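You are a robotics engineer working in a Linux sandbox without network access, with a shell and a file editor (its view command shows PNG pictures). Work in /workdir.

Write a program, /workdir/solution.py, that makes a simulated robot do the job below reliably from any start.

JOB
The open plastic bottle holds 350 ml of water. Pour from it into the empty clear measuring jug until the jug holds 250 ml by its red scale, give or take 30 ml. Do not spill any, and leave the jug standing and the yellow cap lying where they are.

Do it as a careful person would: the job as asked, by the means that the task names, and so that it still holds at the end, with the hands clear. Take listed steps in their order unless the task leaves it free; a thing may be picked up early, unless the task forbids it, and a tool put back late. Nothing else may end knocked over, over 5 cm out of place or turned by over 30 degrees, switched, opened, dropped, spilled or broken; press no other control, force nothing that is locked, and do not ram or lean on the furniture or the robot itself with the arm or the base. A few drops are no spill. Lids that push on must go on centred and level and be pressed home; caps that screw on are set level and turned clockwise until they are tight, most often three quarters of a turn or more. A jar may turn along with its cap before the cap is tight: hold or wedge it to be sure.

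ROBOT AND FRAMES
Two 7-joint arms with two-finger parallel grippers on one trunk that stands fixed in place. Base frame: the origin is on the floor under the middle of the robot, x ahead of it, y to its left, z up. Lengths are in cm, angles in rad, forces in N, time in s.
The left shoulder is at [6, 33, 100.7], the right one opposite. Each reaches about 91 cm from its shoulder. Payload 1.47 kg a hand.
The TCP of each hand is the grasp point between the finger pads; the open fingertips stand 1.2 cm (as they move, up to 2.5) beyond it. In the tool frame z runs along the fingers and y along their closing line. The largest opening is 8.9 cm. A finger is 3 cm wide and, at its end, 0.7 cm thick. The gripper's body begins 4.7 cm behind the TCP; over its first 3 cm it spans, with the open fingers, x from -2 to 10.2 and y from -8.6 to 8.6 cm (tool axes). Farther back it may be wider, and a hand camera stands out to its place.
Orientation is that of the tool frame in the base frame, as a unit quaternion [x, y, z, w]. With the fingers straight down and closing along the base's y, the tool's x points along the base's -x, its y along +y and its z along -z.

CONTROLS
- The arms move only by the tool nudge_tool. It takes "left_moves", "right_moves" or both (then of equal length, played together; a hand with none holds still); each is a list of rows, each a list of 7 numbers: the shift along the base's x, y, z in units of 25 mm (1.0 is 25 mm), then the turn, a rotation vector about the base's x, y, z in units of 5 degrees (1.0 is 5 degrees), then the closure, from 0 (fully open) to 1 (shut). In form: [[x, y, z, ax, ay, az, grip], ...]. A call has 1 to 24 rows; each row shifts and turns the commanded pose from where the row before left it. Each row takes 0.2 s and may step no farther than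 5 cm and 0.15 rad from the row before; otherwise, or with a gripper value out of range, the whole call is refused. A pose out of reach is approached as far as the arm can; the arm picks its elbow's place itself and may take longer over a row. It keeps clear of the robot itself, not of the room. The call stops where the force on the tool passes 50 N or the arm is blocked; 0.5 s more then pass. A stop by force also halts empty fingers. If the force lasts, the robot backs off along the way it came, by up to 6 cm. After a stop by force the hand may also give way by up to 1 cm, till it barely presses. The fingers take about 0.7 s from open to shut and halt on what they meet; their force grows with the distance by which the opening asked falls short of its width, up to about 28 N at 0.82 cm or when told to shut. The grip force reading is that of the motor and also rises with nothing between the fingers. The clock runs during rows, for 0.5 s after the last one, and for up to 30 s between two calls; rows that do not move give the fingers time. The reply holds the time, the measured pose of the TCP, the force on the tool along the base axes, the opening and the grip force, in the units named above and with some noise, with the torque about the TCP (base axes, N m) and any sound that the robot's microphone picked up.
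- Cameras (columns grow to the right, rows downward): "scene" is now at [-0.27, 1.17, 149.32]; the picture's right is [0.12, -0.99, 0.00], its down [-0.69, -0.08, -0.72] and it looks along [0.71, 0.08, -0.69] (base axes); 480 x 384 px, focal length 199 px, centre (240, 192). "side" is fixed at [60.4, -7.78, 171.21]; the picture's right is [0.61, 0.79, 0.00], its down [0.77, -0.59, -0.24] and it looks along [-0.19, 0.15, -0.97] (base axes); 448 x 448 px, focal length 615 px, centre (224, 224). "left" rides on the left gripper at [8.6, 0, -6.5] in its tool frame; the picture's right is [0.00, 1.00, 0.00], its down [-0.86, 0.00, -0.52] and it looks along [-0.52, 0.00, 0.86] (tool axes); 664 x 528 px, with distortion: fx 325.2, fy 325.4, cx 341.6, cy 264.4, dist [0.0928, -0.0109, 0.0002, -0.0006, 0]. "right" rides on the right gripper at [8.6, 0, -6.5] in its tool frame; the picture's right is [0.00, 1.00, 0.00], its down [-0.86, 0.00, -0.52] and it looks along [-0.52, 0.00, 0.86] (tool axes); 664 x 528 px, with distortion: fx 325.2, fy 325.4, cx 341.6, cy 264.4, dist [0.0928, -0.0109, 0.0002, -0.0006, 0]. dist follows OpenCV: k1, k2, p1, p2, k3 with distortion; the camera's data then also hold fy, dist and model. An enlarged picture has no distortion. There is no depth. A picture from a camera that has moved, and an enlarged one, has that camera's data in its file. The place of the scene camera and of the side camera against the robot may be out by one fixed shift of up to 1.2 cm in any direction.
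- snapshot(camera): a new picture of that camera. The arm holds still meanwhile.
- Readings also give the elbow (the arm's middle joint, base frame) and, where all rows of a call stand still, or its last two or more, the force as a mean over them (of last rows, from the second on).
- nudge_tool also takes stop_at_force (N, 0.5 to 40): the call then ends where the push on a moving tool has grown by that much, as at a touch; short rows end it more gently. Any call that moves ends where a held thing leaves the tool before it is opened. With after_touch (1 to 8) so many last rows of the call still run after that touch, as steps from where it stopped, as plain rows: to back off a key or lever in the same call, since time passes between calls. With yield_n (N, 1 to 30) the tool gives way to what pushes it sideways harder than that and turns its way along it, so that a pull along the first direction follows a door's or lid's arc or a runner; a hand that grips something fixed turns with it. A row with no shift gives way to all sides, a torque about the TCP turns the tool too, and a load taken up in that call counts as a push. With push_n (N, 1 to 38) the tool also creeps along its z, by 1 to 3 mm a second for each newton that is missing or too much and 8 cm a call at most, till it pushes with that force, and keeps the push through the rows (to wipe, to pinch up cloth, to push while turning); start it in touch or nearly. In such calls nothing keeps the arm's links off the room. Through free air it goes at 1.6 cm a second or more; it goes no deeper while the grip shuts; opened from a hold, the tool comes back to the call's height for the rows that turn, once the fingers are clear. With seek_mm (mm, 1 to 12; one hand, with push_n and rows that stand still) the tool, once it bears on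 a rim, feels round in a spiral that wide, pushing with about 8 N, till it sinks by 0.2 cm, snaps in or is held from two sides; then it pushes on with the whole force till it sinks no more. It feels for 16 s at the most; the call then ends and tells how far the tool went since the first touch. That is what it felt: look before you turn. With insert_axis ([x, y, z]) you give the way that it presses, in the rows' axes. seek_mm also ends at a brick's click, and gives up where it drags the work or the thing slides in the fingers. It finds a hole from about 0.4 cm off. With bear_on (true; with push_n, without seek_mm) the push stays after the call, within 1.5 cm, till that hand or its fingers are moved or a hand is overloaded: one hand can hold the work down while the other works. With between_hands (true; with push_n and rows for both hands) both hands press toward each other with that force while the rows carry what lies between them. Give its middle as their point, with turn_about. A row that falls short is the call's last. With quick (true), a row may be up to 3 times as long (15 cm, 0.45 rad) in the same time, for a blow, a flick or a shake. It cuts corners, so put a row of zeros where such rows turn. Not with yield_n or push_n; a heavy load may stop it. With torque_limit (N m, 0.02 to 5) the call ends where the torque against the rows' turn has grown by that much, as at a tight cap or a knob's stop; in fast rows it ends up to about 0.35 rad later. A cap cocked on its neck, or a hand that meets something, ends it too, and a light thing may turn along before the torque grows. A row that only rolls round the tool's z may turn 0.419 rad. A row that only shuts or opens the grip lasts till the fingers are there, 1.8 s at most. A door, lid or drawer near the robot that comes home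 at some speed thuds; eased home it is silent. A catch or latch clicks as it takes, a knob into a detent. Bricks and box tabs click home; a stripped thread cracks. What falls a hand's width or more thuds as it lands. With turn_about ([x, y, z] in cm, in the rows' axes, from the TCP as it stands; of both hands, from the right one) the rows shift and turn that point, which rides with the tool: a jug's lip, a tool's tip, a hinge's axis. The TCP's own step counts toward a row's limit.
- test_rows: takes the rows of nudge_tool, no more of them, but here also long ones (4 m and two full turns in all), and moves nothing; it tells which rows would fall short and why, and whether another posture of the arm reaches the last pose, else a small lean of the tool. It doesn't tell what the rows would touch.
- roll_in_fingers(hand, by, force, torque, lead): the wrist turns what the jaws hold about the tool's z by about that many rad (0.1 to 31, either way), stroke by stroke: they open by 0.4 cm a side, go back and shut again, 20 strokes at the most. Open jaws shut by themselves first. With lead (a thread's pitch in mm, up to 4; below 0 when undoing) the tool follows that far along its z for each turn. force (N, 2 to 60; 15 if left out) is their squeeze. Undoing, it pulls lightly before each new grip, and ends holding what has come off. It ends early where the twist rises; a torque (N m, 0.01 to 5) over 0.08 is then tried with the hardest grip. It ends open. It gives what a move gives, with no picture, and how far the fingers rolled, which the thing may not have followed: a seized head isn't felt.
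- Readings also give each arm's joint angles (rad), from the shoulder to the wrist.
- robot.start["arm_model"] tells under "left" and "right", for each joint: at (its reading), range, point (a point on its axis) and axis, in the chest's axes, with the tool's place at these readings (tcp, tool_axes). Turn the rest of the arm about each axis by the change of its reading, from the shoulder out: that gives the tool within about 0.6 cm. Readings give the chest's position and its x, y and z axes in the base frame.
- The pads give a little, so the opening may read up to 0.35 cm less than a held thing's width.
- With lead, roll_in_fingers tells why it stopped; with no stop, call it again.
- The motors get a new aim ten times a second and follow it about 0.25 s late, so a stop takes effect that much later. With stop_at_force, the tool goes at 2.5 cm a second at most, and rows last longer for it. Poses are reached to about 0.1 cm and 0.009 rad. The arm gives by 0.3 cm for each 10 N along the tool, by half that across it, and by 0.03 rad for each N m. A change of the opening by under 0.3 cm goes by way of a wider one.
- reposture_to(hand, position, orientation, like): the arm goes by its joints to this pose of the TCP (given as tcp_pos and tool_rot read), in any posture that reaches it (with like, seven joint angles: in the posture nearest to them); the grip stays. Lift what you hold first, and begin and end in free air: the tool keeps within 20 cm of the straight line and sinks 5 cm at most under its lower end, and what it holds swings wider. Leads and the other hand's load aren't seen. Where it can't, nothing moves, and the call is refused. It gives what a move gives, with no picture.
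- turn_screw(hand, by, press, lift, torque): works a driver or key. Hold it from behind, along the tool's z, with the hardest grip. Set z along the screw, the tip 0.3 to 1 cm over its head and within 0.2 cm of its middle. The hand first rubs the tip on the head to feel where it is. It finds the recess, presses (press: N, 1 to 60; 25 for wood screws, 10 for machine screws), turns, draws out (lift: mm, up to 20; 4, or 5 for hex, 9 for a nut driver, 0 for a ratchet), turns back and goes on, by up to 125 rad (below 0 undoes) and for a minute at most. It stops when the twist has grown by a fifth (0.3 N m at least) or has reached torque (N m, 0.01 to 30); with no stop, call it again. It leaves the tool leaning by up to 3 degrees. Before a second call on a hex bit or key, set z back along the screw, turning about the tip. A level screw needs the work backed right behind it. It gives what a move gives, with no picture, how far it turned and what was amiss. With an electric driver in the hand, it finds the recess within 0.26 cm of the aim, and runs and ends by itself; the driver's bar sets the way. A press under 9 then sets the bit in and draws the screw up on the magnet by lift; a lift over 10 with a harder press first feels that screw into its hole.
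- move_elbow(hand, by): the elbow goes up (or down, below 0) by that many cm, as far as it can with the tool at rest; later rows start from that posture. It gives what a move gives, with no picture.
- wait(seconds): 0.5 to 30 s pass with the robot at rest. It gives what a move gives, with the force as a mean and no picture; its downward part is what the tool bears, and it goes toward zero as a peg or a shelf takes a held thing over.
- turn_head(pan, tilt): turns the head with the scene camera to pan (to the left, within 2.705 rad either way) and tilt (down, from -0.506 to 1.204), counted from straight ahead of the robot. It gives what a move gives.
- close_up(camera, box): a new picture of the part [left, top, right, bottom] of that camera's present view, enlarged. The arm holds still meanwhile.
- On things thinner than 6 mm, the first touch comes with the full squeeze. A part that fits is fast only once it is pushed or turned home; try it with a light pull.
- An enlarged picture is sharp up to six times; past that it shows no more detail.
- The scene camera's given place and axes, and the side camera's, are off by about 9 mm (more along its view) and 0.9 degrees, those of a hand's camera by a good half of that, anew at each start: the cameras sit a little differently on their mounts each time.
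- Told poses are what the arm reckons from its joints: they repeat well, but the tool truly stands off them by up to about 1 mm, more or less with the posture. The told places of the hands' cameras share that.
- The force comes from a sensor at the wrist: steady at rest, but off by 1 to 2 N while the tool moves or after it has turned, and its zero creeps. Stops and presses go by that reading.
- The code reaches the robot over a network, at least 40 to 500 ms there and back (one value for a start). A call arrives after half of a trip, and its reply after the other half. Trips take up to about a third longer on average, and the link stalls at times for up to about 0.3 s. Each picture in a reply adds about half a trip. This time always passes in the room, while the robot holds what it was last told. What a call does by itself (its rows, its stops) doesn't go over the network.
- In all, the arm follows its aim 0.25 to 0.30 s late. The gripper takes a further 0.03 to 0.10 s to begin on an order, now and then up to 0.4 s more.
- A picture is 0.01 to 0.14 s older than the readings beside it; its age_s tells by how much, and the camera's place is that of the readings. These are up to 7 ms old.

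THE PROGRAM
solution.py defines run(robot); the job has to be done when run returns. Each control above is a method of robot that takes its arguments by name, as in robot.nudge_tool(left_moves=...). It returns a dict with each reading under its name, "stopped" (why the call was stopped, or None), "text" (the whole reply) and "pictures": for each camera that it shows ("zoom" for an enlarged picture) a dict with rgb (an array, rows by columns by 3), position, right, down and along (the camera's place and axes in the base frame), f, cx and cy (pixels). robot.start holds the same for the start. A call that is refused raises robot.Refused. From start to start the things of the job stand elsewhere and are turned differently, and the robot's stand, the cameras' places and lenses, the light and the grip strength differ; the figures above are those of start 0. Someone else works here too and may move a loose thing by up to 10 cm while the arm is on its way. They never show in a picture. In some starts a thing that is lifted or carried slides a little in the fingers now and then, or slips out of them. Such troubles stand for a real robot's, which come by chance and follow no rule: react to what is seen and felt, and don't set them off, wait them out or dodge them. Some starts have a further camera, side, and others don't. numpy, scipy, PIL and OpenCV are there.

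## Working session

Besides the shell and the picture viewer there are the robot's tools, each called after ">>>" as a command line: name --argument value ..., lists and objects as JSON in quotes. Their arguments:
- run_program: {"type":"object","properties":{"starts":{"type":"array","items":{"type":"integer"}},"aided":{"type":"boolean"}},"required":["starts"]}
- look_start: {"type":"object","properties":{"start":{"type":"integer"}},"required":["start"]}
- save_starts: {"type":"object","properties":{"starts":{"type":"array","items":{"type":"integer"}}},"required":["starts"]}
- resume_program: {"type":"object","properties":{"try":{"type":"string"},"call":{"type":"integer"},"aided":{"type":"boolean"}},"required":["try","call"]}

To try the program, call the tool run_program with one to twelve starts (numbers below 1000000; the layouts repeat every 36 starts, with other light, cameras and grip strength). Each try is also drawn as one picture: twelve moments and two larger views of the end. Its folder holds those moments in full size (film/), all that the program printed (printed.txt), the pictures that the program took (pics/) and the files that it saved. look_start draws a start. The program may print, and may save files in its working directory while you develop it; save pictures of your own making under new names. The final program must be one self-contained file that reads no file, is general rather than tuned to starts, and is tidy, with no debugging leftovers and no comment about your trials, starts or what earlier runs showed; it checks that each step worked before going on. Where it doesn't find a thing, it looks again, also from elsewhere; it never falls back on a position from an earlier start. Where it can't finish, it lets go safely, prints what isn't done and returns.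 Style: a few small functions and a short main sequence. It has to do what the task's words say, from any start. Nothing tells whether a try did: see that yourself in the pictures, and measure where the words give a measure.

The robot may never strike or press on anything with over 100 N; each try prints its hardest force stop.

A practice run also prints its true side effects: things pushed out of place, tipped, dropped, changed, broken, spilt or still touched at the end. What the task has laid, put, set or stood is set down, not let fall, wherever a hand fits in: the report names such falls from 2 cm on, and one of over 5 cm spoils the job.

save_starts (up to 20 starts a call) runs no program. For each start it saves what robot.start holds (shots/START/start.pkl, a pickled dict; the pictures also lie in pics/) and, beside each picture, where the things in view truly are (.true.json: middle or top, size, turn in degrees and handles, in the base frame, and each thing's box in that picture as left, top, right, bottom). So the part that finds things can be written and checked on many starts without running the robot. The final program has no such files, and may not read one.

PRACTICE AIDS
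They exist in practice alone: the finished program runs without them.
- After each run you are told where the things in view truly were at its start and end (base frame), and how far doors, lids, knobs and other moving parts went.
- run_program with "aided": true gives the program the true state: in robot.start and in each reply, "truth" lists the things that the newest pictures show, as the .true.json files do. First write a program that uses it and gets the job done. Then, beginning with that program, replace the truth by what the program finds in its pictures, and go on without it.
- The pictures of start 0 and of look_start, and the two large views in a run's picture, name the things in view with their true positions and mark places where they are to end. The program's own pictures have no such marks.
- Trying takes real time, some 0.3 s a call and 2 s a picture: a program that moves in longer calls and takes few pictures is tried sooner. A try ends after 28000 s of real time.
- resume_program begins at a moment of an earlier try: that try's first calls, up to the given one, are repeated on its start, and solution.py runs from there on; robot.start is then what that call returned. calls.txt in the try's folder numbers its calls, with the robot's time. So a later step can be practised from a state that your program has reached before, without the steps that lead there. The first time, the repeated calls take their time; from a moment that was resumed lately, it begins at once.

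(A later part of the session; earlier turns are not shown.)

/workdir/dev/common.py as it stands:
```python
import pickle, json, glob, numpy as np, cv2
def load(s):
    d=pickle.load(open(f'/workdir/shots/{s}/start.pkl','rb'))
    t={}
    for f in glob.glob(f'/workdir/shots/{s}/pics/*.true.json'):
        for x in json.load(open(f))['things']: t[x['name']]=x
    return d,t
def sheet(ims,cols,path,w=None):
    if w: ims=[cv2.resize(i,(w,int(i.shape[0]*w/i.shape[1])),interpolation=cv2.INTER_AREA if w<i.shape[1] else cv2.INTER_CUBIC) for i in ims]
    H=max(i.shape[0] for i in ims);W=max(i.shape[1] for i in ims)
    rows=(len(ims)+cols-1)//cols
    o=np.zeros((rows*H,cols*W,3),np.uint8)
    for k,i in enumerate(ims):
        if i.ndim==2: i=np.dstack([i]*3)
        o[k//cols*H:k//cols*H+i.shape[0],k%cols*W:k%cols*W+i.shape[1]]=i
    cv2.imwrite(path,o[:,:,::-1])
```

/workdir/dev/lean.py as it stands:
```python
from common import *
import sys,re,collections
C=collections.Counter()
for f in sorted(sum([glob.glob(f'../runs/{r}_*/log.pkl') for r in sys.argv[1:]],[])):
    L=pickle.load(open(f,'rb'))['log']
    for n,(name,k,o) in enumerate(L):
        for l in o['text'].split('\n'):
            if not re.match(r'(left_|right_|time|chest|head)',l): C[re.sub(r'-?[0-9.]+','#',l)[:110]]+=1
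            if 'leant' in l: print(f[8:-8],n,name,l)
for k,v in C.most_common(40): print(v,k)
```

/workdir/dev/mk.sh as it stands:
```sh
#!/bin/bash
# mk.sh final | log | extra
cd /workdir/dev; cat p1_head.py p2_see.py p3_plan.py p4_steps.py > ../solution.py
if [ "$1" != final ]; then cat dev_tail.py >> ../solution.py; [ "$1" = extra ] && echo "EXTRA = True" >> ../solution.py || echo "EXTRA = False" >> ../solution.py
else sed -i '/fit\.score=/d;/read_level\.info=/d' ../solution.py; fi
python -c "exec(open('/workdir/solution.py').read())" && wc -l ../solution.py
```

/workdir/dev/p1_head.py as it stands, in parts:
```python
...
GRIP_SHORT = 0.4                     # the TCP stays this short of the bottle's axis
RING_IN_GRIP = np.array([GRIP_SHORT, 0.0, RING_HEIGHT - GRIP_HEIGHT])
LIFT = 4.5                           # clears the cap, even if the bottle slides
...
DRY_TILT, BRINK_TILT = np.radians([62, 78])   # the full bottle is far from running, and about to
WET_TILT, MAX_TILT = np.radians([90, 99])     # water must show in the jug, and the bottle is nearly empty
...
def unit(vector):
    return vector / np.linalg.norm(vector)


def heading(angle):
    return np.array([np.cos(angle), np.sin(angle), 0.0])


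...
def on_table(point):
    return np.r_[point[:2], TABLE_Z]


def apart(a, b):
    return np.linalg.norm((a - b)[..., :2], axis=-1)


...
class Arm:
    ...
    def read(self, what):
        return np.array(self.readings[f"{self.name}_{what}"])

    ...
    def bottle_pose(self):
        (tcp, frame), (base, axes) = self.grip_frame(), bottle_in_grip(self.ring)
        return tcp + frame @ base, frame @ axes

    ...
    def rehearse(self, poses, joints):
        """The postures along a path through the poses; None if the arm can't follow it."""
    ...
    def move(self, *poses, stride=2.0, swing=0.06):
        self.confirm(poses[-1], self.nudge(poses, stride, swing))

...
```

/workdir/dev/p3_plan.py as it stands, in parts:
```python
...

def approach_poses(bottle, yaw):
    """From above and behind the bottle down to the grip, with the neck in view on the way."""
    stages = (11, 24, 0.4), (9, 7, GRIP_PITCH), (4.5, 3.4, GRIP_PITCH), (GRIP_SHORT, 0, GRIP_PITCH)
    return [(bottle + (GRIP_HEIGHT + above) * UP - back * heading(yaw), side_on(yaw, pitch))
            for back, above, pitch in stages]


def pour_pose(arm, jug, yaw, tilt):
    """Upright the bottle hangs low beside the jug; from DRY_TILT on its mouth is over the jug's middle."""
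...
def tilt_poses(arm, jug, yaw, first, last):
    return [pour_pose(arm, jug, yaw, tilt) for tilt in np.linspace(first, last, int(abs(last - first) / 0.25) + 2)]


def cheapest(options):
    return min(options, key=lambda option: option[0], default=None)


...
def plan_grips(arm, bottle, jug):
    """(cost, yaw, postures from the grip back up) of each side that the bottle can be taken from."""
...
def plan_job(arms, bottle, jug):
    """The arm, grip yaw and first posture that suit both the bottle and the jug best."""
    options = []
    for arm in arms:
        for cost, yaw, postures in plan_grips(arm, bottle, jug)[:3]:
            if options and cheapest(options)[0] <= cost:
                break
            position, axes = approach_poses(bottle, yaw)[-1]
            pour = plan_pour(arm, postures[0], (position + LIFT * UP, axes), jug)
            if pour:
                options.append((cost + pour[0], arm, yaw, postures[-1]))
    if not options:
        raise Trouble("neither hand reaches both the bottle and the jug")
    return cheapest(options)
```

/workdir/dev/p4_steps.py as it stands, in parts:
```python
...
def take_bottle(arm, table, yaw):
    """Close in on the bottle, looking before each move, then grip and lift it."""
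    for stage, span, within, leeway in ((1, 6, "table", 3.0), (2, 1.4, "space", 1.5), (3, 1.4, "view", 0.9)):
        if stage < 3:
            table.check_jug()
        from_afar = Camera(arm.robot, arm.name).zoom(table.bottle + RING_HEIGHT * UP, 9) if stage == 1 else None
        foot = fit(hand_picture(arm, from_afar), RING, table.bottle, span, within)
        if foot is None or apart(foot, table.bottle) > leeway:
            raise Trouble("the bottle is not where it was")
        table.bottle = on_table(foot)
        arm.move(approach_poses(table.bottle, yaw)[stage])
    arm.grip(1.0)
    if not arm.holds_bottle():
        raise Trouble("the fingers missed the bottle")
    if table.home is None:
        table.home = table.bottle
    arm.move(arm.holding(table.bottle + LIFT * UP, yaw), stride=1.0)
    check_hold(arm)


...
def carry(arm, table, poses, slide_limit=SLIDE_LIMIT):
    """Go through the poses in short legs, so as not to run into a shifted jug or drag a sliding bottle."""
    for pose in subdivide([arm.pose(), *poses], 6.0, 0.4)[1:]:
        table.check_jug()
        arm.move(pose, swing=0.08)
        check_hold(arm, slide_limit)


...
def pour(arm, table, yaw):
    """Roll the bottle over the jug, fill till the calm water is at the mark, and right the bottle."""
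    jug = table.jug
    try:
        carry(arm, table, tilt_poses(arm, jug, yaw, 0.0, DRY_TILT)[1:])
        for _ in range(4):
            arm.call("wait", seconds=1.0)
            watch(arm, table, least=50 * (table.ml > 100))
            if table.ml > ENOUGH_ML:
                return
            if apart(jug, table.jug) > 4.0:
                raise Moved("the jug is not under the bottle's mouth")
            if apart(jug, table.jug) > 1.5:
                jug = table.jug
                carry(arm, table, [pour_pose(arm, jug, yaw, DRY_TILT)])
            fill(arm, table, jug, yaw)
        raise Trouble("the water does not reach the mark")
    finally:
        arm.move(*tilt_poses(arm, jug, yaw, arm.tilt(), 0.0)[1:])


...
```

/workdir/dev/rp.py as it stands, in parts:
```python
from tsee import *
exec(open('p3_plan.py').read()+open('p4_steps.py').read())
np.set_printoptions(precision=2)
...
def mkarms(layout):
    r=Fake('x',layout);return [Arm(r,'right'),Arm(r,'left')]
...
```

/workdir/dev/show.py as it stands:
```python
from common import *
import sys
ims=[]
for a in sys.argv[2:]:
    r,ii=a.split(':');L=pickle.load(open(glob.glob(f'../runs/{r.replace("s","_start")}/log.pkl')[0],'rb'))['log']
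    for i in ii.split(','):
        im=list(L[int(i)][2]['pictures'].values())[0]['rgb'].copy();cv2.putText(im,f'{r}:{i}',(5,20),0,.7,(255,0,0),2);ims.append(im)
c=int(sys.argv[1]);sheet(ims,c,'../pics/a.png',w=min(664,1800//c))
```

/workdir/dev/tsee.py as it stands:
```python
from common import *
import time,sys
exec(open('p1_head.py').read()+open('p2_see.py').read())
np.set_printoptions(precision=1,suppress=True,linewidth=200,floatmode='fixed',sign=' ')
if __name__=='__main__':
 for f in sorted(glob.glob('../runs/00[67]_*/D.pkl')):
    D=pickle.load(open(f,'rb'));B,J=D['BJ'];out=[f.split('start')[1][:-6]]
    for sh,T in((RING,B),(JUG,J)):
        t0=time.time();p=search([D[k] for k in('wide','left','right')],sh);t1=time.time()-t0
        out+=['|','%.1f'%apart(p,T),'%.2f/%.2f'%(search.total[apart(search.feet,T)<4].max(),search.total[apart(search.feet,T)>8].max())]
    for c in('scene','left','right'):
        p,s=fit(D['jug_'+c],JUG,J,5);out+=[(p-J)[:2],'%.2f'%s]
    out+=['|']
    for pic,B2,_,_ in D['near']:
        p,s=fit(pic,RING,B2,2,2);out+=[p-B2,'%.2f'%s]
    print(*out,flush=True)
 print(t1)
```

```bash
cd /workdir/dev; grep -h -m3 see_hold ../runs/015_start147/log.txt ../runs/013_start75/log.txt ../runs/015_start155/log.txt; grep -h SHORT ../runs/01*/log.txt | head; grep -h "RING space\|RING view\|RING table 6" ../runs/015_start147/log.txt ../runs/013_start75/log.txt
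cat > mc.py <<'E'
from rp import *
import sys
from multiprocessing import Pool
E=float(sys.argv[1])
def one(s):
    T=load(s)[1];A=mkarms(s);B=on_table(np.array(T['water bottle']['centre']));J=on_table(np.array(T['measuring jug']['centre']))-1.45*heading(np.radians(T['measuring jug']['yaw']))
    out=[]
    for a in np.arange(6)*np.pi/3:
        e=E*heading(a)
        try: p=plan_job(A,B+e,J+e);out.append('%s%.1f'%(p[1].name[0],p[0]))
        except Trouble: out.append('FAIL')
    return s,out
for s,o in Pool(2).imap(one,range(36)): print(s,*o,flush=True)
E
export OMP_NUM_THREADS=1; time python mc.py 2.2
```

```text
 26  41.8 see_hold [ 0.4  0.  10.4] 6.04 [-2.2  1.6 -4.1] [90.04 -8.59 88.99] [ 0.27  1.38  0.02  0.84 -0.02 -0.44 -0.  ]
 29  45.5 see_hold [ 0.4  0.  10.4] 6.04 [-2.2  1.9 -3.9] [85.81 -7.13 88.97] [ 0.32  1.2   0.    1.2   0.02 -0.61 -0.02]
 32  49.3 see_hold [ 0.4  0.  10.4] 6.04 [-2.7  1.5 -3.9] [81.6  -5.72 89.  ] [ 0.37  1.08 -0.    1.44  0.08 -0.74 -0.04]
 25  40.0 see_hold [0.59 0.14 5.43] 6.04 [ 1.3 -0.2  3.4] [89.92 -8.52 89.42] [ 0.27  1.37  0.11  0.85  0.08 -0.44 -0.17]
 26  40.0 see_hold [0.59 0.14 5.43] 6.04 [ 1.3 -0.2  3.4] [89.92 -8.52 89.42] [ 0.27  1.37  0.11  0.85  0.08 -0.44 -0.17]
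 42  68.9 see_hold [ 0.4  0.  10.4] 6.04 [ 0.1  0.1 -3.6] [90.04 -8.28 88.89] [ 0.27  1.39  0.11  0.82  0.07 -0.43 -0.16]
 26  28.2 see_hold [ 0.4  0.  10.4] 6.08 [ 0.   0.1 -3.5] [88.74 -8.59 88.94] [ 0.23  1.31  0.14  0.99  0.01 -0.51 -0.14]
 29  30.8 see_hold [ 0.4  0.  10.4] 6.08 [ 0.2 -0.1 -4.1] [83.76 -6.51 89.04] [ 0.59  1.24 -0.16  1.09  0.84 -0.63 -0.46]
 32  33.9 see_hold [ 0.4  0.  10.4] 6.08 [ 0.3  0.  -4.2] [84.75 -5.1  90.89] [ 0.66  1.28 -0.3   1.    0.93 -0.53 -0.66]
 17  24.3 fit RING table 6 [89.96 -8.78 75.  ] 0.64 
 20  30.1 fit RING space 1.4 [90.59 -8.51 74.68] 0.62 
 22  34.3 fit RING view 1.4 [90.41 -8.5  74.81] 0.70 
 16  23.7 fit RING table 6 [90.18 -8.23 75.  ] 0.47 
 19  28.7 fit RING space 1.4 [90.21 -8.32 75.  ] 0.65 
 21  32.6 fit RING view 1.4 [90.24 -8.37 75.02] 0.75 
 25  40.0 fit RING space 3.0 [  0.59   0.14 -14.47] 0.74 
 26  40.0 fit RING space 3.0 [  0.59   0.14 -14.47] 0.75 
 33  53.0 fit RING table 6 [90.43 -8.07 75.  ] 0.42 
 36  58.0 fit RING space 1.4 [90.43 -8.07 75.  ] 0.66 
 38  61.8 fit RING view 1.4 [90.46 -8.17 75.  ] 0.75 
0 r0.1 r0.1 r0.3 r0.9 r0.9 r0.2
1 l1.6 l1.7 l1.9 r1.2 r1.1 l1.6
2 l0.6 l0.7 l0.8 l0.8 l0.6 l0.6
3 FAIL FAIL r1.3 r0.2 r0.4 r3.9
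4 r0.1 r0.1 r0.2 r0.3 r0.3 r0.2
5 l0.3 l0.3 l0.3 l0.3 l0.3 l0.3
6 r0.4 r0.4 r0.1 r0.0 r0.0 r0.0
7 r1.0 r1.0 r1.2 r1.5 r1.5 r1.2
8 l0.8 r1.0 r0.4 r0.2 r0.1 r0.4
9 l1.6 l2.0 r1.8 r0.6 r0.5 r0.8
10 r0.7 r0.3 r0.4 r0.8 r1.1 r1.1
11 FAIL FAIL r2.8 r1.0 r1.0 r3.6
12 l0.3 l0.3 l0.3 r0.1 r0.1 l0.3
13 l1.2 l1.2 l1.2 r1.1 r1.1 l1.2
14 l0.8 l0.7 l0.3 l0.3 l0.4 l0.7
15 r0.3 r0.3 r0.4 r0.4 r0.5 r0.4
16 r0.6 r0.4 l0.4 l0.4 l0.7 r0.6
17 l0.7 l0.3 l0.3 l0.3 l0.3 l0.6
18 r0.5 r0.5 r0.6 r0.7 l0.6 l0.5
19 l0.8 l0.6 l0.4 l0.5 l0.6 l0.9
20 r1.5 r1.3 r1.7 r2.3 r2.4 r1.9
21 r1.3 r1.1 r0.4 r0.0 r0.1 r0.5
22 l0.3 l0.3 l0.3 l0.3 l0.3 l0.3
23 r0.8 r0.8 l0.6 r0.3 r0.3 r0.7
24 l0.4 l0.4 l0.5 l0.6 l0.6 l0.5
25 l0.3 l0.3 l0.3 l0.3 l0.3 l0.3
26 l0.7 l0.4 l0.4 l0.3 l0.6 l0.7
27 r0.3 r0.3 l0.3 l0.3 l0.3 l0.3
28 l0.8 l0.7 l0.3 l0.3 l0.5 l0.7
29 l0.3 r0.4 r0.0 r0.0 r0.0 r0.0
30 l0.8 l0.6 l0.7 l0.5 l0.5 l0.6
31 l1.1 l1.1 l1.1 r0.9 r0.8 l0.7
32 l0.3 l0.7 l0.7 l0.3 l0.3 l0.3
33 r1.2 r1.1 r0.4 r0.0 r0.1 r0.5
34 l0.8 l0.6 l0.5 l0.5 l0.5 l0.7
35 l0.7 l1.1 l1.1 l0.7 l0.7 l0.7
real	2m3.212s
user	3m47.299s
sys	0m0.201s
```

```bash
cd /workdir/dev; python - <<'E'
p='p1_head.py';s=open(p).read()
s=s.replace('''RING_IN_GRIP = ''','''GRIP_REACH = 87.5                    # the farthest bottle, measured level from the shoulder
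RING_IN_GRIP = ''',1)
open(p,'w').write(s)
p='p3_plan.py';s=open(p).read()
s=s.replace('''def approach_poses(''','''def within_reach(arm, bottle, doubt):
    """The bottle's place, taken to be up to doubt cm nearer where it seems just out of the arm's reach."""
    way = on_table(arm.shoulder) - bottle
    return bottle + np.clip(np.linalg.norm(way) - GRIP_REACH, 0, doubt) * unit(way)


def approach_poses(''',1)
s=s.replace('''        for cost, yaw, postures in plan_grips(arm, bottle, jug)[:3]:
            if options and cheapest(options)[0] <= cost:
                break
            position, axes = approach_poses(bottle, yaw)[-1]
''','''        place = within_reach(arm, bottle, 4.0)
        for cost, yaw, postures in plan_grips(arm, place, jug)[:3]:
            cost += 2 * apart(place, bottle)
            if options and cheapest(options)[0] <= cost:
                break
            position, axes = approach_poses(place, yaw)[-1]
''',1)
open(p,'w').write(s)
p='p4_steps.py';s=open(p).read()
s=s.replace('''        table.bottle = on_table(foot)
''','''        table.bottle = within_reach(arm, on_table(foot), 0.8 * (stage == 3))
''',1)
open(p,'w').write(s)
E
sed -i 's/range(36)): print/eval(sys.argv[2])): print/' mc.py; export OMP_NUM_THREADS=1; python mc.py 2.2 '[3,11,33,6,21]';python mc.py 3.5 '[3,11,33,6,21,26,30,28,34,23]'; grep -h plan_job ../runs/01[3-6]*_start{155,11,83,47}/printed.txt; cat ../runs/015_start155/log.txt | grep see_hold | cut -c1-200
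```

```text
3 r6.3 r5.3 r1.3 r0.2 r0.4 r3.2
11 r7.4 r6.4 r2.8 r1.0 r1.0 r3.6
33 r1.2 r1.1 r0.4 r0.0 r0.1 r0.5
6 r0.4 r0.4 r0.1 r0.0 r0.0 r0.0
21 r1.3 r1.1 r0.4 r0.0 r0.1 r0.5
3 r8.8 r7.2 r1.0 r0.0 r0.1 r3.9
11 r11.0 r9.4 r2.7 r0.7 r0.6 r4.2
33 r1.8 r1.4 r0.4 r0.0 r0.0 r0.6
6 r0.5 r0.4 r0.1 r0.1 r0.0 r0.1
21 r1.8 r1.5 r0.4 r0.0 r0.0 r0.6
26 l1.2 l0.4 l0.4 l0.3 l0.5 l0.9
30 l1.5 l0.6 l0.5 l0.6 l0.5 l1.0
28 l1.2 l0.7 l0.3 l0.3 l0.4 l0.9
34 l1.3 l0.6 l0.4 l0.5 l0.5 l0.8
23 r1.2 r1.0 r0.6 r0.3 r0.3 r0.7
 13   5.2 plan_job right cost 2.94 yaw 0.29 [88.8  -8.34] [83.92 13.71]
 26  28.2 see_hold [ 0.4  0.  10.4] 6.08 [ 0.   0.1 -3.5] [88.74 -8.59 88.94] [ 0.23  1.31  0.14  0.99  0.01 -0.51 -0.14]
 29  30.8 see_hold [ 0.4  0.  10.4] 6.08 [ 0.2 -0.1 -4.1] [83.76 -6.51 89.04] [ 0.59  1.24 -0.16  1.09  0.84 -0.63 -0.46]
 32  33.9 see_hold [ 0.4  0.  10.4] 6.08 [ 0.3  0.  -4.2] [84.75 -5.1  90.89] [ 0.66  1.28 -0.3   1.    0.93 -0.53 -0.66]
 35  36.1 see_hold [ 0.4  0.  10.4] 6.08 [ 0.4  0.3 -4.1] [85.73 -3.68 92.13] [ 0.74  1.35 -0.53  0.9   1.09 -0.39 -0.85]
 38  38.2 see_hold [ 0.4  0.  10.4] 6.08 [ 0.4 -0.2 -4.3] [86.43 -2.11 93.14] [ 0.81  1.48 -0.85  0.83  1.19 -0.27 -0.86]
 41  40.4 see_hold [ 0.4  0.  10.4] 6.08 [-0.2 -0.2 -3.9] [86.89 -0.63 93.82] [ 0.82  1.56 -1.06  0.78  1.13 -0.21 -0.82]
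 44  42.5 see_hold [ 0.4  0.  10.4] 6.08 [ 0.  -0.5 -4.1] [87.37  0.82 94.  ] [ 0.77  1.64 -1.22  0.69  1.03 -0.19 -0.8 ]
 49  48.8 see_hold [ 0.4  0.  10.4] 6.08 [ 0.1 -0.2 -4.3] [87.36  0.92 94.01] [ 0.79  1.7  -1.39  0.72  1.   -0.17 -0.73]
 53  53.4 see_hold [ 0.4  0.  10.4] 6.08 [-0.2 -0.2 -3.9] [87.37  0.94 94.02] [ 0.79  1.75 -1.54  0.75  0.97 -0.15 -0.68]
 57  57.4 see_hold [ 0.4  0.  10.4] 6.08 [ 0.  -0.4 -4. ] [87.37  0.88 93.97] [ 0.8   1.76 -1.55  0.75  0.96 -0.15 -0.68]
 61  61.5 see_hold [ 0.4  0.  10.4] 6.08 [-0.1 -0.2 -4. ] [87.38  0.9  94.03] [ 0.79  1.76 -1.55  0.75  0.94 -0.16 -0.7 ]
 65  65.2 see_hold [ 0.4  0.  10.4] 6.08 [ 0.2 -0.2 -3.7] [87.27  0.94 94.02] [ 0.8   1.79 -1.62  0.77  0.94 -0.15 -0.66]
 69  69.4 see_hold [ 0.4  0.  10.4] 6.08 [ 0.  -0.1 -3.3] [87.41  0.83 93.98] [ 0.79  1.79 -1.63  0.76  0.93 -0.14 -0.67]
 73  74.2 see_hold [ 0.4  0.  10.4] 6.08 [ 0.  -0.4 -2.8] [87.39  0.94 93.98] [ 0.79  1.8  -1.66  0.76  0.92 -0.15 -0.67]
 77  77.9 see_hold [ 0.4  0.  10.4] 6.08 [-0.1 -0.1 -2.7] [87.32  0.97 93.97] [ 0.79  1.8  -1.67  0.77  0.91 -0.15 -0.67]
 81  81.5 see_hold [ 0.4  0.  10.4] 6.08 [-0.2 -0.4 -2.5] [87.35  0.94 93.99] [ 0.79  1.82 -1.71  0.78  0.91 -0.14 -0.65]
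 85  85.3 see_hold [ 0.4  0.  10.4] 6.08 [ 0.  -0.3 -2.3] [87.34  0.91 94.02] [ 0.79  1.83 -1.73  0.78  0.91 -0.13 -0.64]
 89  89.1 see_hold [ 0.4  0.  10.4] 6.08 [-0.3 -0.4 -2. ] [87.34  0.89 93.98] [ 0.79  1.82 -1.71  0.78  0.9  -0.15 -0.66]
 93  93.0 see_hold [ 0.4  0.  10.4] 6.08 [-0.1 -0.2 -1.9] [87.45  0.88 94.05] [ 0.78  1.82 -1.73  0.77  0.9  -0.13 -0.64]
 99 103.6 see_hold [ 0.4  0.  10.4] 6.08 [ 0.1 -0.1 -1.8] [83.68 -6.45 88.99] [ 0.57  1.24 -0.1   1.09  0.83 -0.64 -0.5 ]
102 105.5 see_hold [ 0.4  0.  10.4] 6.08 [ 0.1  0.1 -1.9] [83.72 -6.56 88.95] [ 0.56  1.23 -0.1   1.1   0.81 -0.65 -0.49]
105 107.6 see_hold [ 0.4  0.  10.4] 6.08 [-0.1  0.6 -1.7] [88.71 -8.47 89.04] [ 0.24  1.3   0.15  0.99  0.04 -0.51 -0.17]
106 107.6 see_hold [ 0.4  0.  10.4] 6.08 [-0.1  0.6 -1.7] [88.71 -8.47 89.04] [ 0.24  1.3   0.15  0.99  0.04 -0.51 -0.17]grep: ../runs/01[3-6]*_start11/printed.txt: No such file or directory
grep: ../runs/01[3-6]*_start83/printed.txt: No such file or directory
grep: ../runs/01[3-6]*_start47/printed.txt: No such file or directory
```

```bash
cd /workdir/dev; python - <<'E'
p='p4_steps.py';s=open(p).read()
s=s.replace('''        table.bottle = within_reach(arm, on_table(foot), 0.8 * (stage == 3))
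        arm.move(approach_poses(table.bottle, yaw)[stage])
''','''        table.bottle = on_table(foot)
        arm.move(approach_poses(within_reach(arm, table.bottle, 0.8), yaw)[stage])
''',1)
s=s.replace('''    if table.home is None:
        table.home = table.bottle
''','''    table.bottle = on_table(arm.bottle_pose()[0])
    if table.home is None:
        table.home = table.bottle
''',1)
s=s.replace('''            if apart(jug, table.jug) > 1.5:
                jug = table.jug
                carry(arm, table, [pour_pose(arm, jug, yaw, DRY_TILT)])
''','''            centred = tilt_poses(arm, table.jug, yaw, DRY_TILT, MAX_TILT)
            if apart(jug, table.jug) > 1.5 and arm.rehearse(centred, arm.read("joint angles")):
                jug = table.jug
                carry(arm, table, centred[:1])
''',1)
open(p,'w').write(s)
E
diff bak3/p4_steps.py p4_steps.py; ./mk.sh log; df -h /workdir | tail -1; du -sh ../runs
```

```text
49a50,56
> def get_ready(arm):
>     """Set the hand's camera right, and turn the elbow in so that it won't swing out as the arm draws back."""
>     hand_picture(arm, arm.robot.start["pictures"][arm.name])
>     with suppress(Trouble, arm.robot.Refused):
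>         arm.take_posture(np.where([1, 0, 1, 0, 1, 0, 1], arm.REST, arm.read("joint angles")))
> 
> 
69c76
<         arm.move(approach_poses(table.bottle, yaw)[stage])
---
>         arm.move(approach_poses(within_reach(arm, table.bottle, 0.8), yaw)[stage])
72a80
>     table.bottle = on_table(arm.bottle_pose()[0])
155c163,164
<             if apart(jug, table.jug) > 1.5:
---
>             centred = tilt_poses(arm, table.jug, yaw, DRY_TILT, MAX_TILT)
>             if apart(jug, table.jug) > 1.5 and arm.rehearse(centred, arm.read("joint angles")):
157c166
<                 carry(arm, table, [pour_pose(arm, jug, yaw, DRY_TILT)])
---
>                 carry(arm, table, centred[:1])
227c236
<         hand_picture(arm, robot.start["pictures"][arm.name])
---
>         get_ready(arm)
897 ../solution.py
/dev/vda        252G   14G   68G  18% /
11G	../runs
```

>>> run_program --starts '[363,399,435,407,443,375,376,377,378,379,380,381]'

```text
start 363: the program ran to its end; ended at 172 s after 144 calls; force stops 0; side effects: none; picture: runs/018_start363/film.png
truly, at the start (base frame, cm): water bottle middle [90.0, -8.7, 85.6], turned 100.0 degrees; measuring jug middle [70.5, 15.3, 82.2], turned 153.0 degrees
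truly, at the end (base frame, cm): water bottle middle [90.1, -8.8, 85.6], turned 100.0 degrees; measuring jug middle [70.5, 15.3, 82.2], turned 153.0 degrees
 15   8.2 plan_job right cost 4.73 yaw 0.28 [91.28 -8.51] [72.23 15.12]
Done: the jug was last seen to hold 245 ml of the 250 ml asked for.
levels 173 201 222 227 236 243 245 q4 1.27 FINAL 250 245 250

start 399: the program ran to its end; ended at 141 s after 144 calls; force stops 0; side effects: none; picture: runs/018_start399/film.png
truly, at the start (base frame, cm): water bottle middle [90.0, -8.7, 85.6], turned 100.0 degrees; measuring jug middle [70.5, 15.3, 82.2], turned 153.0 degrees
truly, at the end (base frame, cm): water bottle middle [90.1, -8.6, 85.6], turned 100.0 degrees; measuring jug middle [70.5, 15.3, 82.2], turned 153.0 degrees
 15   7.7 plan_job right cost 1.74 yaw 0.29 [89.7  -8.45] [71.17 14.68]
Done: the jug was last seen to hold 257 ml of the 250 ml asked for.
levels 182 206 234 234 236 252 257 q4 1.32 FINAL 257 248 255

start 435: the program ran to its end; ended at 196 s after 152 calls; force stops 0; side effects: none; picture: runs/018_start435/film.png
truly, at the start (base frame, cm): water bottle middle [90.0, -8.7, 85.6], turned 100.0 degrees; measuring jug middle [70.5, 15.3, 82.2], turned 153.0 degrees
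truly, at the end (base frame, cm): water bottle middle [90.0, -8.8, 85.6], turned 90.0 degrees; measuring jug middle [70.5, 15.3, 82.2], turned 153.0 degrees
 15   9.1 plan_job right cost 2.44 yaw 0.27 [90.46 -9.72] [71.8  13.78]
Done: the jug was last seen to hold 257 ml of the 250 ml asked for.
levels 215 220 229 238 238 245 257 q4 1.33 FINAL 257 260 257

start 407: the program ran to its end; ended at 130 s after 124 calls; force stops 0; side effects: none; picture: runs/018_start407/film.png
truly, at the start (base frame, cm): water bottle middle [89.0, -8.7, 85.6], turned 165.0 degrees; measuring jug middle [84.4, 11.9, 82.2], turned -82.0 degrees
truly, at the end (base frame, cm): water bottle middle [89.1, -8.4, 85.6], turned 166.0 degrees; measuring jug middle [84.4, 11.9, 82.2], turned -82.0 degrees
 15   8.0 plan_job right cost 2.40 yaw 0.29 [87.82 -8.26] [84.03 13.44]
Done: the jug was last seen to hold 245 ml of the 250 ml asked for.
levels 102 141 187 203 215 243 245 q4 0.68 FINAL 243 234 238

start 443: the program ran to its end; ended at 162 s after 152 calls; force stops 0; side effects: none; picture: runs/018_start443/film.png
truly, at the start (base frame, cm): water bottle middle [89.0, -8.7, 85.6], turned 165.0 degrees; measuring jug middle [84.4, 11.9, 82.2], turned -82.0 degrees
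truly, at the end (base frame, cm): water bottle middle [89.0, -9.0, 85.6], turned 152.0 degrees; measuring jug middle [84.4, 11.9, 82.2], turned -82.0 degrees
 15   7.6 plan_job right cost 3.73 yaw 0.29 [89.24 -7.98] [84.53 14.32]
Done: the jug was last seen to hold 248 ml of the 250 ml asked for.
levels 143 171 185 234 234 245 248 q4 1.02 FINAL 248 250 255

start 375: the program ran to its end; ended at 253 s after 224 calls; force stops 0; side effects: none; picture: runs/018_start375/film.png
truly, at the start (base frame, cm): water bottle middle [48.4, 6.4, 85.6], turned 50.0 degrees; measuring jug middle [82.5, -9.3, 82.2], turned -7.0 degrees
truly, at the end (base frame, cm): water bottle middle [48.7, 6.6, 85.6], turned 43.0 degrees; measuring jug middle [82.5, -9.3, 82.2], turned -7.0 degrees
 15   8.1 plan_job right cost 0.42 yaw 0.49 [49.27  6.71] [82.19 -8.96]
Trouble: the bottle has slid 4.8 cm in the fingers.
Done: the jug was last seen to hold 248 ml of the 250 ml asked for.
levels 196 222 236 236 241 250 248 q4 1.41 FINAL 252 250 250

start 376: the program ran to its end; ended at 190 s after 169 calls; force stops 0; side effects: none; picture: runs/018_start376/film.png
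truly, at the start (base frame, cm): water bottle middle [50.4, -9.8, 85.6], turned -60.0 degrees; measuring jug middle [83.5, -11.8, 82.2], turned 15.0 degrees
truly, at the end (base frame, cm): water bottle middle [50.6, -9.6, 85.6], turned -58.0 degrees; measuring jug middle [83.5, -11.8, 82.2], turned 15.0 degrees
 15   8.4 plan_job left cost 0.64 yaw -0.77 [50.33 -9.74] [ 81.96 -12.12]
Done: the jug was last seen to hold 248 ml of the 250 ml asked for.
levels 187 217 234 236 241 248 248 q4 0.97 FINAL 250 252 257

start 377: the program ran to its end; ended at 186 s after 180 calls; force stops 0; side effects: none; picture: runs/018_start377/film.png
truly, at the start (base frame, cm): water bottle middle [58.3, -0.5, 85.6], turned 140.0 degrees; measuring jug middle [85.4, 6.5, 82.2], turned 81.0 degrees
truly, at the end (base frame, cm): water bottle middle [58.3, -0.8, 85.6], turned 137.0 degrees; measuring jug middle [85.4, 6.5, 82.2], turned 81.0 degrees
 15   8.0 plan_job left cost 0.36 yaw -0.56 [59.11 -0.37] [86.21  5.29]
Done: the jug was last seen to hold 243 ml of the 250 ml asked for.
levels 178 208 220 234 238 243 243 q4 1.06 FINAL 245 243 241

start 378: the program ran to its end; ended at 206 s after 204 calls; force stops 0; side effects: none; picture: runs/018_start378/film.png
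truly, at the start (base frame, cm): water bottle middle [42.6, -4.7, 85.6], turned 115.0 degrees; measuring jug middle [74.0, 7.1, 82.2], turned 92.0 degrees
truly, at the end (base frame, cm): water bottle middle [42.4, -4.5, 85.6], turned 117.0 degrees; measuring jug middle [74.0, 7.1, 82.2], turned 92.0 degrees
 15   7.9 plan_job left cost 0.61 yaw -0.31 [42.07 -4.64] [73.85  5.54]
Trouble: the bottle has slid 2.2 cm in the fingers.
Done: the jug was last seen to hold 248 ml of the 250 ml asked for.
levels 203 217 217 231 238 250 248 q4 1.76 FINAL 248 252 255

start 379: the program ran to its end; ended at 333 s after 303 calls; force stops 0; side effects: jug was pushed out of place; picture: runs/018_start379/film.png
truly, at the start (base frame, cm): water bottle middle [71.3, -4.0, 85.6], turned 167.0 degrees; measuring jug middle [85.2, 5.1, 82.2], turned 110.0 degrees
truly, at the end (base frame, cm): water bottle middle [71.9, -3.8, 85.6], turned -173.0 degrees; measuring jug middle [87.9, 0.4, 82.2], turned 115.0 degrees
 15   8.2 plan_job left cost 0.83 yaw -0.27 [72.74 -5.22] [87.52  2.48]
Trouble: the bottle has slid 2.1 cm in the fingers.
Trouble: the bottle has slid 4.9 cm in the fingers.
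Trouble: the left hand did not get there: it fell short.
151 160.3 plan_job right cost 1.82 yaw 0.39 [73.49 -5.18] [90.43 -2.12]
Done: the jug was last seen to hold 250 ml of the 250 ml asked for.
levels 178 189 217 220 234 250 250 q4 0.84 FINAL 245 265 252

start 380: the program ran to its end; ended at 181 s after 190 calls; force stops 0; side effects: none; picture: runs/018_start380/film.png
truly, at the start (base frame, cm): water bottle middle [51.7, -10.7, 85.6], turned -104.0 degrees; measuring jug middle [62.9, -0.9, 82.2], turned 125.0 degrees
truly, at the end (base frame, cm): water bottle middle [51.4, -10.6, 85.6], turned -106.0 degrees; measuring jug middle [62.9, -0.9, 82.2], turned 125.0 degrees
 15   7.6 plan_job left cost 1.99 yaw -0.01 [ 51.6  -10.66] [63.37 -2.01]
Done: the jug was last seen to hold 248 ml of the 250 ml asked for.
levels 215 224 241 241 241 245 248 q4 2.02 FINAL 245 245 -1

start 381: the program ran to its end; ended at 188 s after 144 calls; force stops 0; side effects: none; picture: runs/018_start381/film.png
truly, at the start (base frame, cm): water bottle middle [69.9, -34.7, 85.6], turned 103.0 degrees; measuring jug middle [88.2, -3.6, 82.2], turned 58.0 degrees
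truly, at the end (base frame, cm): water bottle middle [69.9, -34.9, 85.6], turned 103.0 degrees; measuring jug middle [88.2, -3.6, 82.2], turned 58.0 degrees
 15  10.2 plan_job right cost 0.49 yaw -0.04 [ 69.89 -35.29] [88.19 -5.88]
Done: the jug was last seen to hold 248 ml of the 250 ml asked for.
levels 182 196 222 227 238 248 248 q4 1.05 FINAL 248 250 241
```

View /workdir/runs/018_start379/film.png

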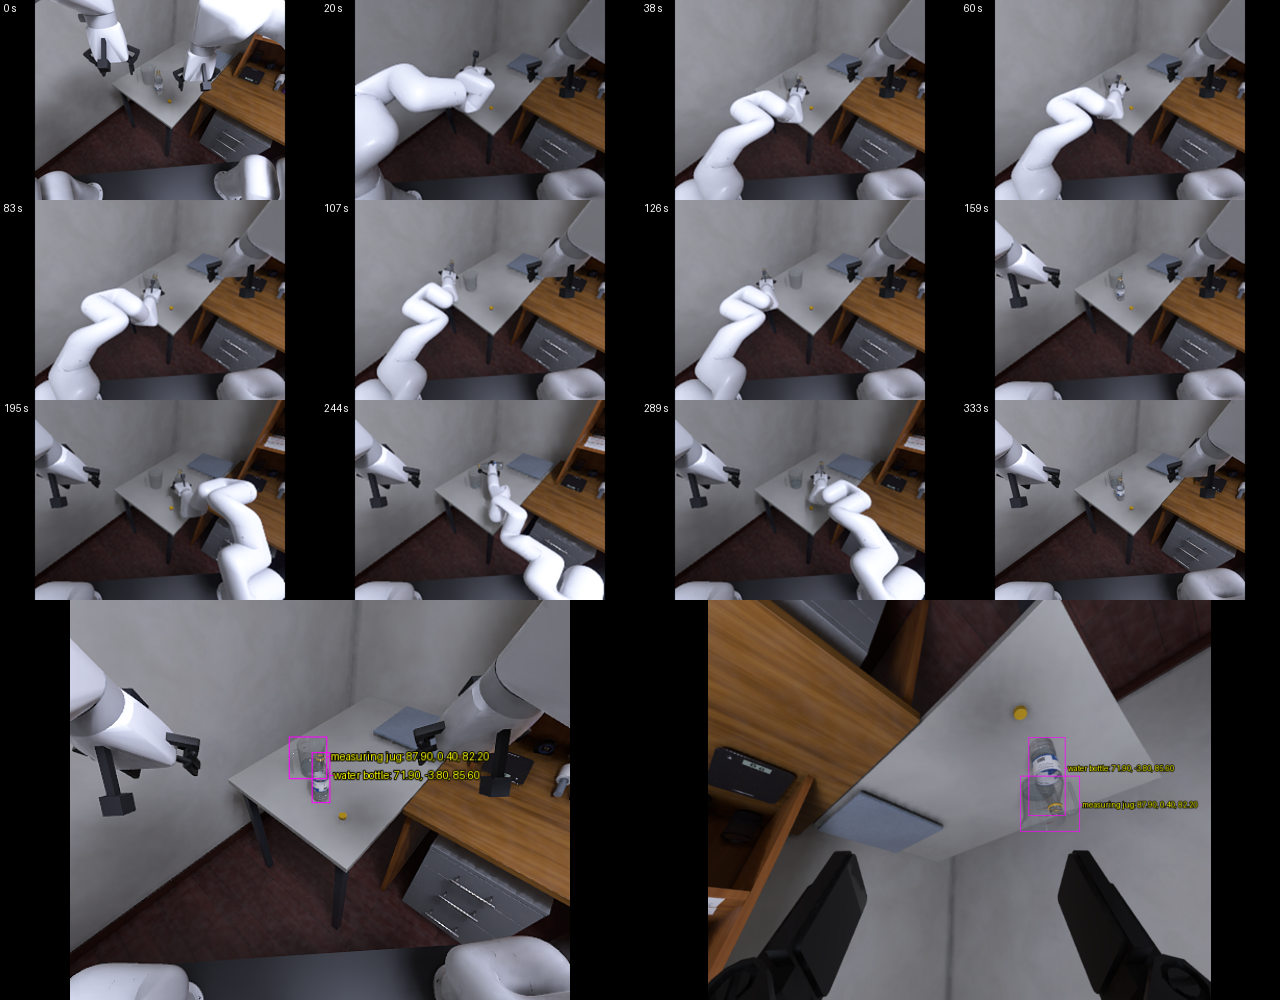

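```bash
cd /workdir/dev; awk '$1<160' ../runs/018_start379/log.txt | cut -c1-190 | grep -v "FING space 3"; python lean.py 018
```

```text
  0   0.0 fit FING space 1.2 [ 0.22 -0.23  0.  ] 0.78 
  1   2.1 fit FING space 1.2 [-0.27 -0.28 -1.33] 0.83 
 10   8.2 fit RING table 5 [72.17 -4.36 75.  ] 0.76 
 11   8.2 fit RING table 5 [74.03 -6.33 75.  ] 0.55 
 12   8.2 fit RING table 5 [71.77 -4.56 75.  ] 0.70 
 13   8.2 fit JUG table 5 [87.16  2.38 75.  ] 0.55 
 14   8.2 fit JUG table 5 [87.33  2.82 75.  ] 0.56 
 15   8.2 fit JUG table 5 [87.91  2.2  75.  ] 0.46 
 15   8.2 plan_job left cost 0.83 yaw -0.27 [72.74 -5.22] [87.52  2.48]
 17  19.6 fit JUG table 12 [83.7   1.65 75.  ] 0.14 MISS
 18  19.6 fit JUG table 12 [87.73  2.45 75.  ] 0.45 
 20  19.6 fit RING table 6 [71.48 -3.62 75.  ] 0.68 
 22  24.8 fit JUG table 12 [88.03  2.54 75.  ] 0.45 
 23  24.8 fit RING space 1.4 [71.69 -3.71 75.01] 0.68 
 25  27.3 fit RING view 1.4 [71.7  -3.83 75.04] 0.64 
 29  33.1 see_hold [0.33 0.26 8.26] 6.05 [-0.4 -0.6 -4.1] [71.29 -3.72 88.93] [ 0.75  0.98 -0.12  1.66  0.52 -0.85 -0.16]
 30  33.1 see_hold [0.32 0.26 8.26] 6.05 [-0.4 -0.6 -4.1] [71.29 -3.72 88.93] [ 0.75  0.98 -0.12  1.66  0.52 -0.85 -0.16]
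 35  43.3 fit JUG table 12 [80.96  4.69 75.  ] 0.15 MISS
 36  43.3 fit JUG table 12 [87.37  2.62 75.  ] 0.46 
 38  43.3 fit RING table 6 [71.69 -3.34 75.  ] 0.69 
 40  48.4 fit JUG table 12 [87.9   2.53 75.  ] 0.41 
 41  48.4 fit RING space 1.4 [71.86 -3.48 75.02] 0.68 
 43  50.8 fit RING view 1.4 [71.87 -3.52 75.02] 0.64 
 47  56.6 see_hold [0.39 0.43 5.52] 5.92 [ 0.2 -0.7  2.3] [71.54 -3.45 89.32] [ 0.74  0.97 -0.13  1.66  0.5  -0.86 -0.14]
 48  56.6 see_hold [0.39 0.43 5.52] 5.92 [ 0.2 -0.7  2.3] [71.54 -3.45 89.32] [ 0.74  0.97 -0.13  1.66  0.5  -0.86 -0.14]
 53  66.2 fit JUG table 12 [78.06  2.66 75.  ] 0.13 MISS
 54  66.2 fit JUG table 12 [87.38  2.62 75.  ] 0.46 
 56  66.2 fit RING table 6 [71.64 -3.32 75.  ] 0.69 
 58  71.3 fit JUG table 12 [87.64  2.44 75.  ] 0.39 
 59  71.3 fit RING space 1.4 [71.77 -3.42 75.02] 0.70 
 61  73.6 fit RING view 1.4 [71.78 -3.5  75.04] 0.63 
 65  78.9 see_hold [ 0.4  0.  10.4] 5.88 [-0.3  0.5 -3.6] [71.34 -3.46 88.8 ] [ 0.77  0.98 -0.16  1.66  0.51 -0.85 -0.13]
 66  78.9 fit JUG table 12 [87.9   2.55 75.  ] 0.34 MISS
 67  78.9 fit JUG table 12 [83.55  0.07 75.  ] 0.26 MISS
 69  82.6 see_hold [ 0.4  0.  10.4] 5.88 [ 0.  -0.5 -3.6] [68.87 -0.1  88.88] [ 0.77  0.9  -0.15  1.84  0.51 -0.94 -0.1 ]
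 70  82.6 fit JUG table 12 [87.44  2.47 75.  ] 0.29 MISS
 71  82.6 fit JUG table 12 [87.55  2.53 75.  ] 0.38 
 73  85.9 see_hold [ 0.4  0.  10.4] 5.88 [-0.3  0.1 -3.3] [66.52  3.23 88.96] [ 0.75  0.83 -0.14  1.99  0.51 -1.02 -0.07]
 74  85.9 fit JUG table 12 [88.17  2.5  75.  ] 0.41 
 76  88.2 see_hold [ 0.4  0.  10.4] 5.88 [-0.2  0.  -3.5] [63.99  6.46 88.98] [ 0.75  0.78 -0.13  2.13  0.54 -1.1  -0.04]
 77  88.2 fit JUG table 12 [87.78  2.52 75.  ] 0.43 
 79  90.5 see_hold [ 0.4  0.  10.4] 5.88 [-0.1  0.1 -3.8] [66.61 11.23 88.95] [ 0.67  0.78 -0.17  2.13  0.47 -1.09 -0.01]
 80  90.5 fit JUG table 12 [87.69  2.43 75.  ] 0.54 
 82  93.8 see_hold [ 0.4  0.  10.4] 5.88 [-0.2  0.  -3.3] [69.34 15.84 89.08] [ 0.6   0.8  -0.2   2.09  0.43 -1.06  0.02]
 83  93.8 fit JUG table 12 [87.87  2.49 75.  ] 0.57 
 85  96.9 see_hold [ 0.4  0.  10.4] 5.88 [-0.5 -0.2 -3.8] [72.06 20.78 89.05] [ 0.51  0.82 -0.23  2.04  0.37 -1.03  0.05]
 86  96.9 fit JUG table 12 [87.74  2.43 75.  ] 0.57 
 88  99.4 see_hold [ 0.4  0.  10.4] 5.88 [-0.2  0.1 -3.6] [77.87 21.51 88.92] [ 0.51  0.94 -0.26  1.78  0.48 -0.88 -0.01]
 89  99.4 fit JUG table 12 [87.41  2.49 75.  ] 0.57 
 91 101.7 see_hold [ 0.4  0.  10.4] 5.88 [-0.1  0.  -3.7] [83.79 22.37 89.04] [ 0.51  1.11 -0.34  1.44  0.66 -0.69 -0.11]
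 92 101.7 fit JUG table 12 [87.72  2.43 75.  ] 0.59 
 94 104.2 see_hold [ 0.4  0.  10.4] 5.88 [ 0.  0. -4.] [84.83 21.26 90.78] [ 0.56  1.11 -0.43  1.42  0.64 -0.62 -0.25]
 95 104.2 fit JUG table 12 [87.87  2.49 75.  ] 0.58 
 97 106.6 see_hold [ 0.4  0.  10.4] 5.88 [-0.3 -0.3 -3.7] [85.99 20.01 92.17] [ 0.63  1.17 -0.56  1.34  0.68 -0.56 -0.4 ]
 98 106.6 fit JUG table 12 [87.9   2.55 75.  ] 0.58 
100 109.0 see_hold [ 0.4  0.  10.4] 5.88 [ 0.1  0.1 -3.9] [87.08 18.58 93.21] [ 0.67  1.22 -0.66  1.29  0.64 -0.5  -0.51]
101 109.0 fit JUG table 12 [87.72  2.43 75.  ] 0.57 
103 111.4 see_hold [ 0.4  0.  10.4] 5.88 [-0.1  0.  -3.5] [87.88 17.26 93.81] [ 0.69  1.29 -0.77  1.23  0.61 -0.48 -0.61]
104 111.4 fit JUG table 12 [87.86  2.46 75.  ] 0.57 
106 113.8 see_hold [ 0.4  0.  10.4] 5.88 [-1.7  2.5  4.9] [88.52 15.78 94.6 ] [ 0.69  1.32 -0.82  1.19  0.5  -0.48 -0.68]
108 115.7 watch tilt 61.4 g -488 R [0.42 0.05 0.66] 0.60 J [86.63  2.92 75.  ] 0.64 ml 0 [3.   0.17 1.34 0.18 3.9 ]
112 124.7 see_hold [ 0.4  0.  10.4] 5.88 [-0.3  0.3 -3.7] [83.26 22.72 86.75] [ 0.55  1.16 -0.38  1.43  0.72 -0.68 -0.11]
113 124.7 fit JUG table 12 [89.8  -1.48 75.  ] 0.59 
114 124.7 fit JUG table 12 [90.2 -2.1 75. ] 0.57 
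115 124.7 see_hold [ 0.4  0.  10.4] 5.88 [-0.3  0.3 -3.7] [83.26 22.72 86.75] [ 0.55  1.16 -0.38  1.43  0.72 -0.68 -0.11]
116 124.7 fit JUG table 12 [89.68 -1.49 75.  ] 0.58 
118 130.4 see_hold [ 0.4  0.  10.4] 5.88 [-0.2  0.5 -3.5] [83.1  23.03 88.93] [ 0.55  1.11 -0.38  1.47  0.72 -0.69 -0.1 ]
119 130.4 fit JUG table 12 [89.77 -1.52 75.  ] 0.59 
121 133.2 see_hold [ 0.4  0.  10.4] 5.88 [ 0.4  0.7 -4. ] [80.67 17.53 89.14] [ 0.6   1.05 -0.33  1.57  0.64 -0.76 -0.08]
122 133.2 fit JUG table 12 [89.86 -1.58 75.  ] 0.58 
124 136.3 see_hold [ 0.4  0.  10.4] 5.88 [-0.2  0.1 -3.6] [78.37 12.11 88.9 ] [ 0.65  1.02 -0.29  1.63  0.58 -0.8  -0.06]
125 136.3 fit JUG table 12 [89.77 -1.49 75.  ] 0.58 
127 139.2 see_hold [ 0.4  0.  10.4] 5.88 [-0.1  0.3 -3.5] [76.04  7.04 89.02] [ 0.7   0.99 -0.26  1.67  0.55 -0.83 -0.07]
128 139.2 fit JUG table 12 [89.59 -1.49 75.  ] 0.48 
130 142.4 see_hold [ 0.4  0.  10.4] 5.88 [ 0.   0.4 -3.4] [73.63  1.54 88.97] [ 0.75  0.98 -0.22  1.68  0.53 -0.84 -0.07]
131 142.4 fit JUG table 12 [89.57 -1.4  75.  ] 0.34 
133 145.1 see_hold [ 0.4  0.  10.4] 5.88 [ 0.3  0.3 -3.4] [71.3  -3.71 89.04] [ 0.81  0.99 -0.2   1.66  0.51 -0.84 -0.09]
134 145.1 see_hold [ 0.4  0.  10.4] 5.88 [ 0.3  0.3 -3.4] [71.3  -3.71 89.04] [ 0.81  0.99 -0.2   1.66  0.51 -0.84 -0.09]
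146 160.3 fit RING table 5 [72.91 -4.33 75.  ] 0.76 
147 160.3 fit RING table 5 [74.77 -6.33 75.  ] 0.56 
148 160.3 fit RING table 5 [72.52 -4.47 75.  ] 0.71 
149 160.3 fit JUG table 5 [90.27 -2.25 75.  ] 0.44 
150 160.3 fit JUG table 5 [90.24 -1.66 75.  ] 0.55 
151 160.3 fit JUG table 5 [90.7  -2.52 75.  ] 0.40 
151 160.3 plan_job right cost 1.82 yaw 0.39 [73.49 -5.18] [90.43 -2.12]
153 174.7 fit JUG table 12 [90.36 -2.18 75.  ] 0.36 
155 174.7 fit RING table 6 [71.72 -3.95 75.  ] 0.68 
157 178.5 fit JUG table 12 [90.6  -2.12 75.  ] 0.41 
158 178.5 fit RING space 1.4 [72.11 -3.9  74.74] 0.67 
689 # times; it has an f, cx and cy of its own
571 taken
323 right joints allow a turn about the tool's z of: [#, #]
251 left joints allow a turn about the tool's z of: [#, #]
9 stopped in row # (right hand): the force on the tool changed by as much as was asked; the commanded pose now l
8 stopped in row # (left hand): the force on the tool changed by as much as was asked; the commanded pose now li
```

```bash
cd /workdir/dev; python show.py 3 018s379:98,101,104,108,106,113; python - <<'E'
from common import *
L=pickle.load(open('../runs/018_start379/log.pkl','rb'))['log']
for n,(name,k,o) in enumerate(L):
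    if 98<n<114 and 'left_tcp_pos' in o: print(n,name,o['left_tcp_pos'],o['left_wrist_force'],o['left_wrist_torque'],o['left_grip_width'],list(o['pictures']))
E
```

```text
99 nudge_tool [87.08, 18.58, 93.21] [0.1, 0.1, -3.9] [-0.07, -0.02, -0.01] 5.88 []
102 nudge_tool [87.88, 17.26, 93.81] [-0.1, 0.0, -3.5] [-0.07, 0.04, 0.01] 5.88 []
105 nudge_tool [88.52, 15.78, 94.6] [-1.7, 2.5, 4.9] [-0.3, 0.65, -0.19] 5.88 []
107 wait [88.52, 15.78, 94.6] [-1.4, 2.2, 4.7] [-0.29, 0.58, -0.19] 5.88 []
109 nudge_tool [88.62, 15.61, 95.02] [-3.4, 6.3, 16.3] [-0.33, 1.38, -0.47] 5.85 []
110 nudge_tool [88.59, 15.71, 94.6] [-4.5, 7.9, 23.2] [-0.67, 1.81, -0.65] 5.85 []
111 nudge_tool [83.26, 22.72, 86.75] [-0.3, 0.3, -3.7] [-0.01, 0.01, -0.06] 5.88 []
```

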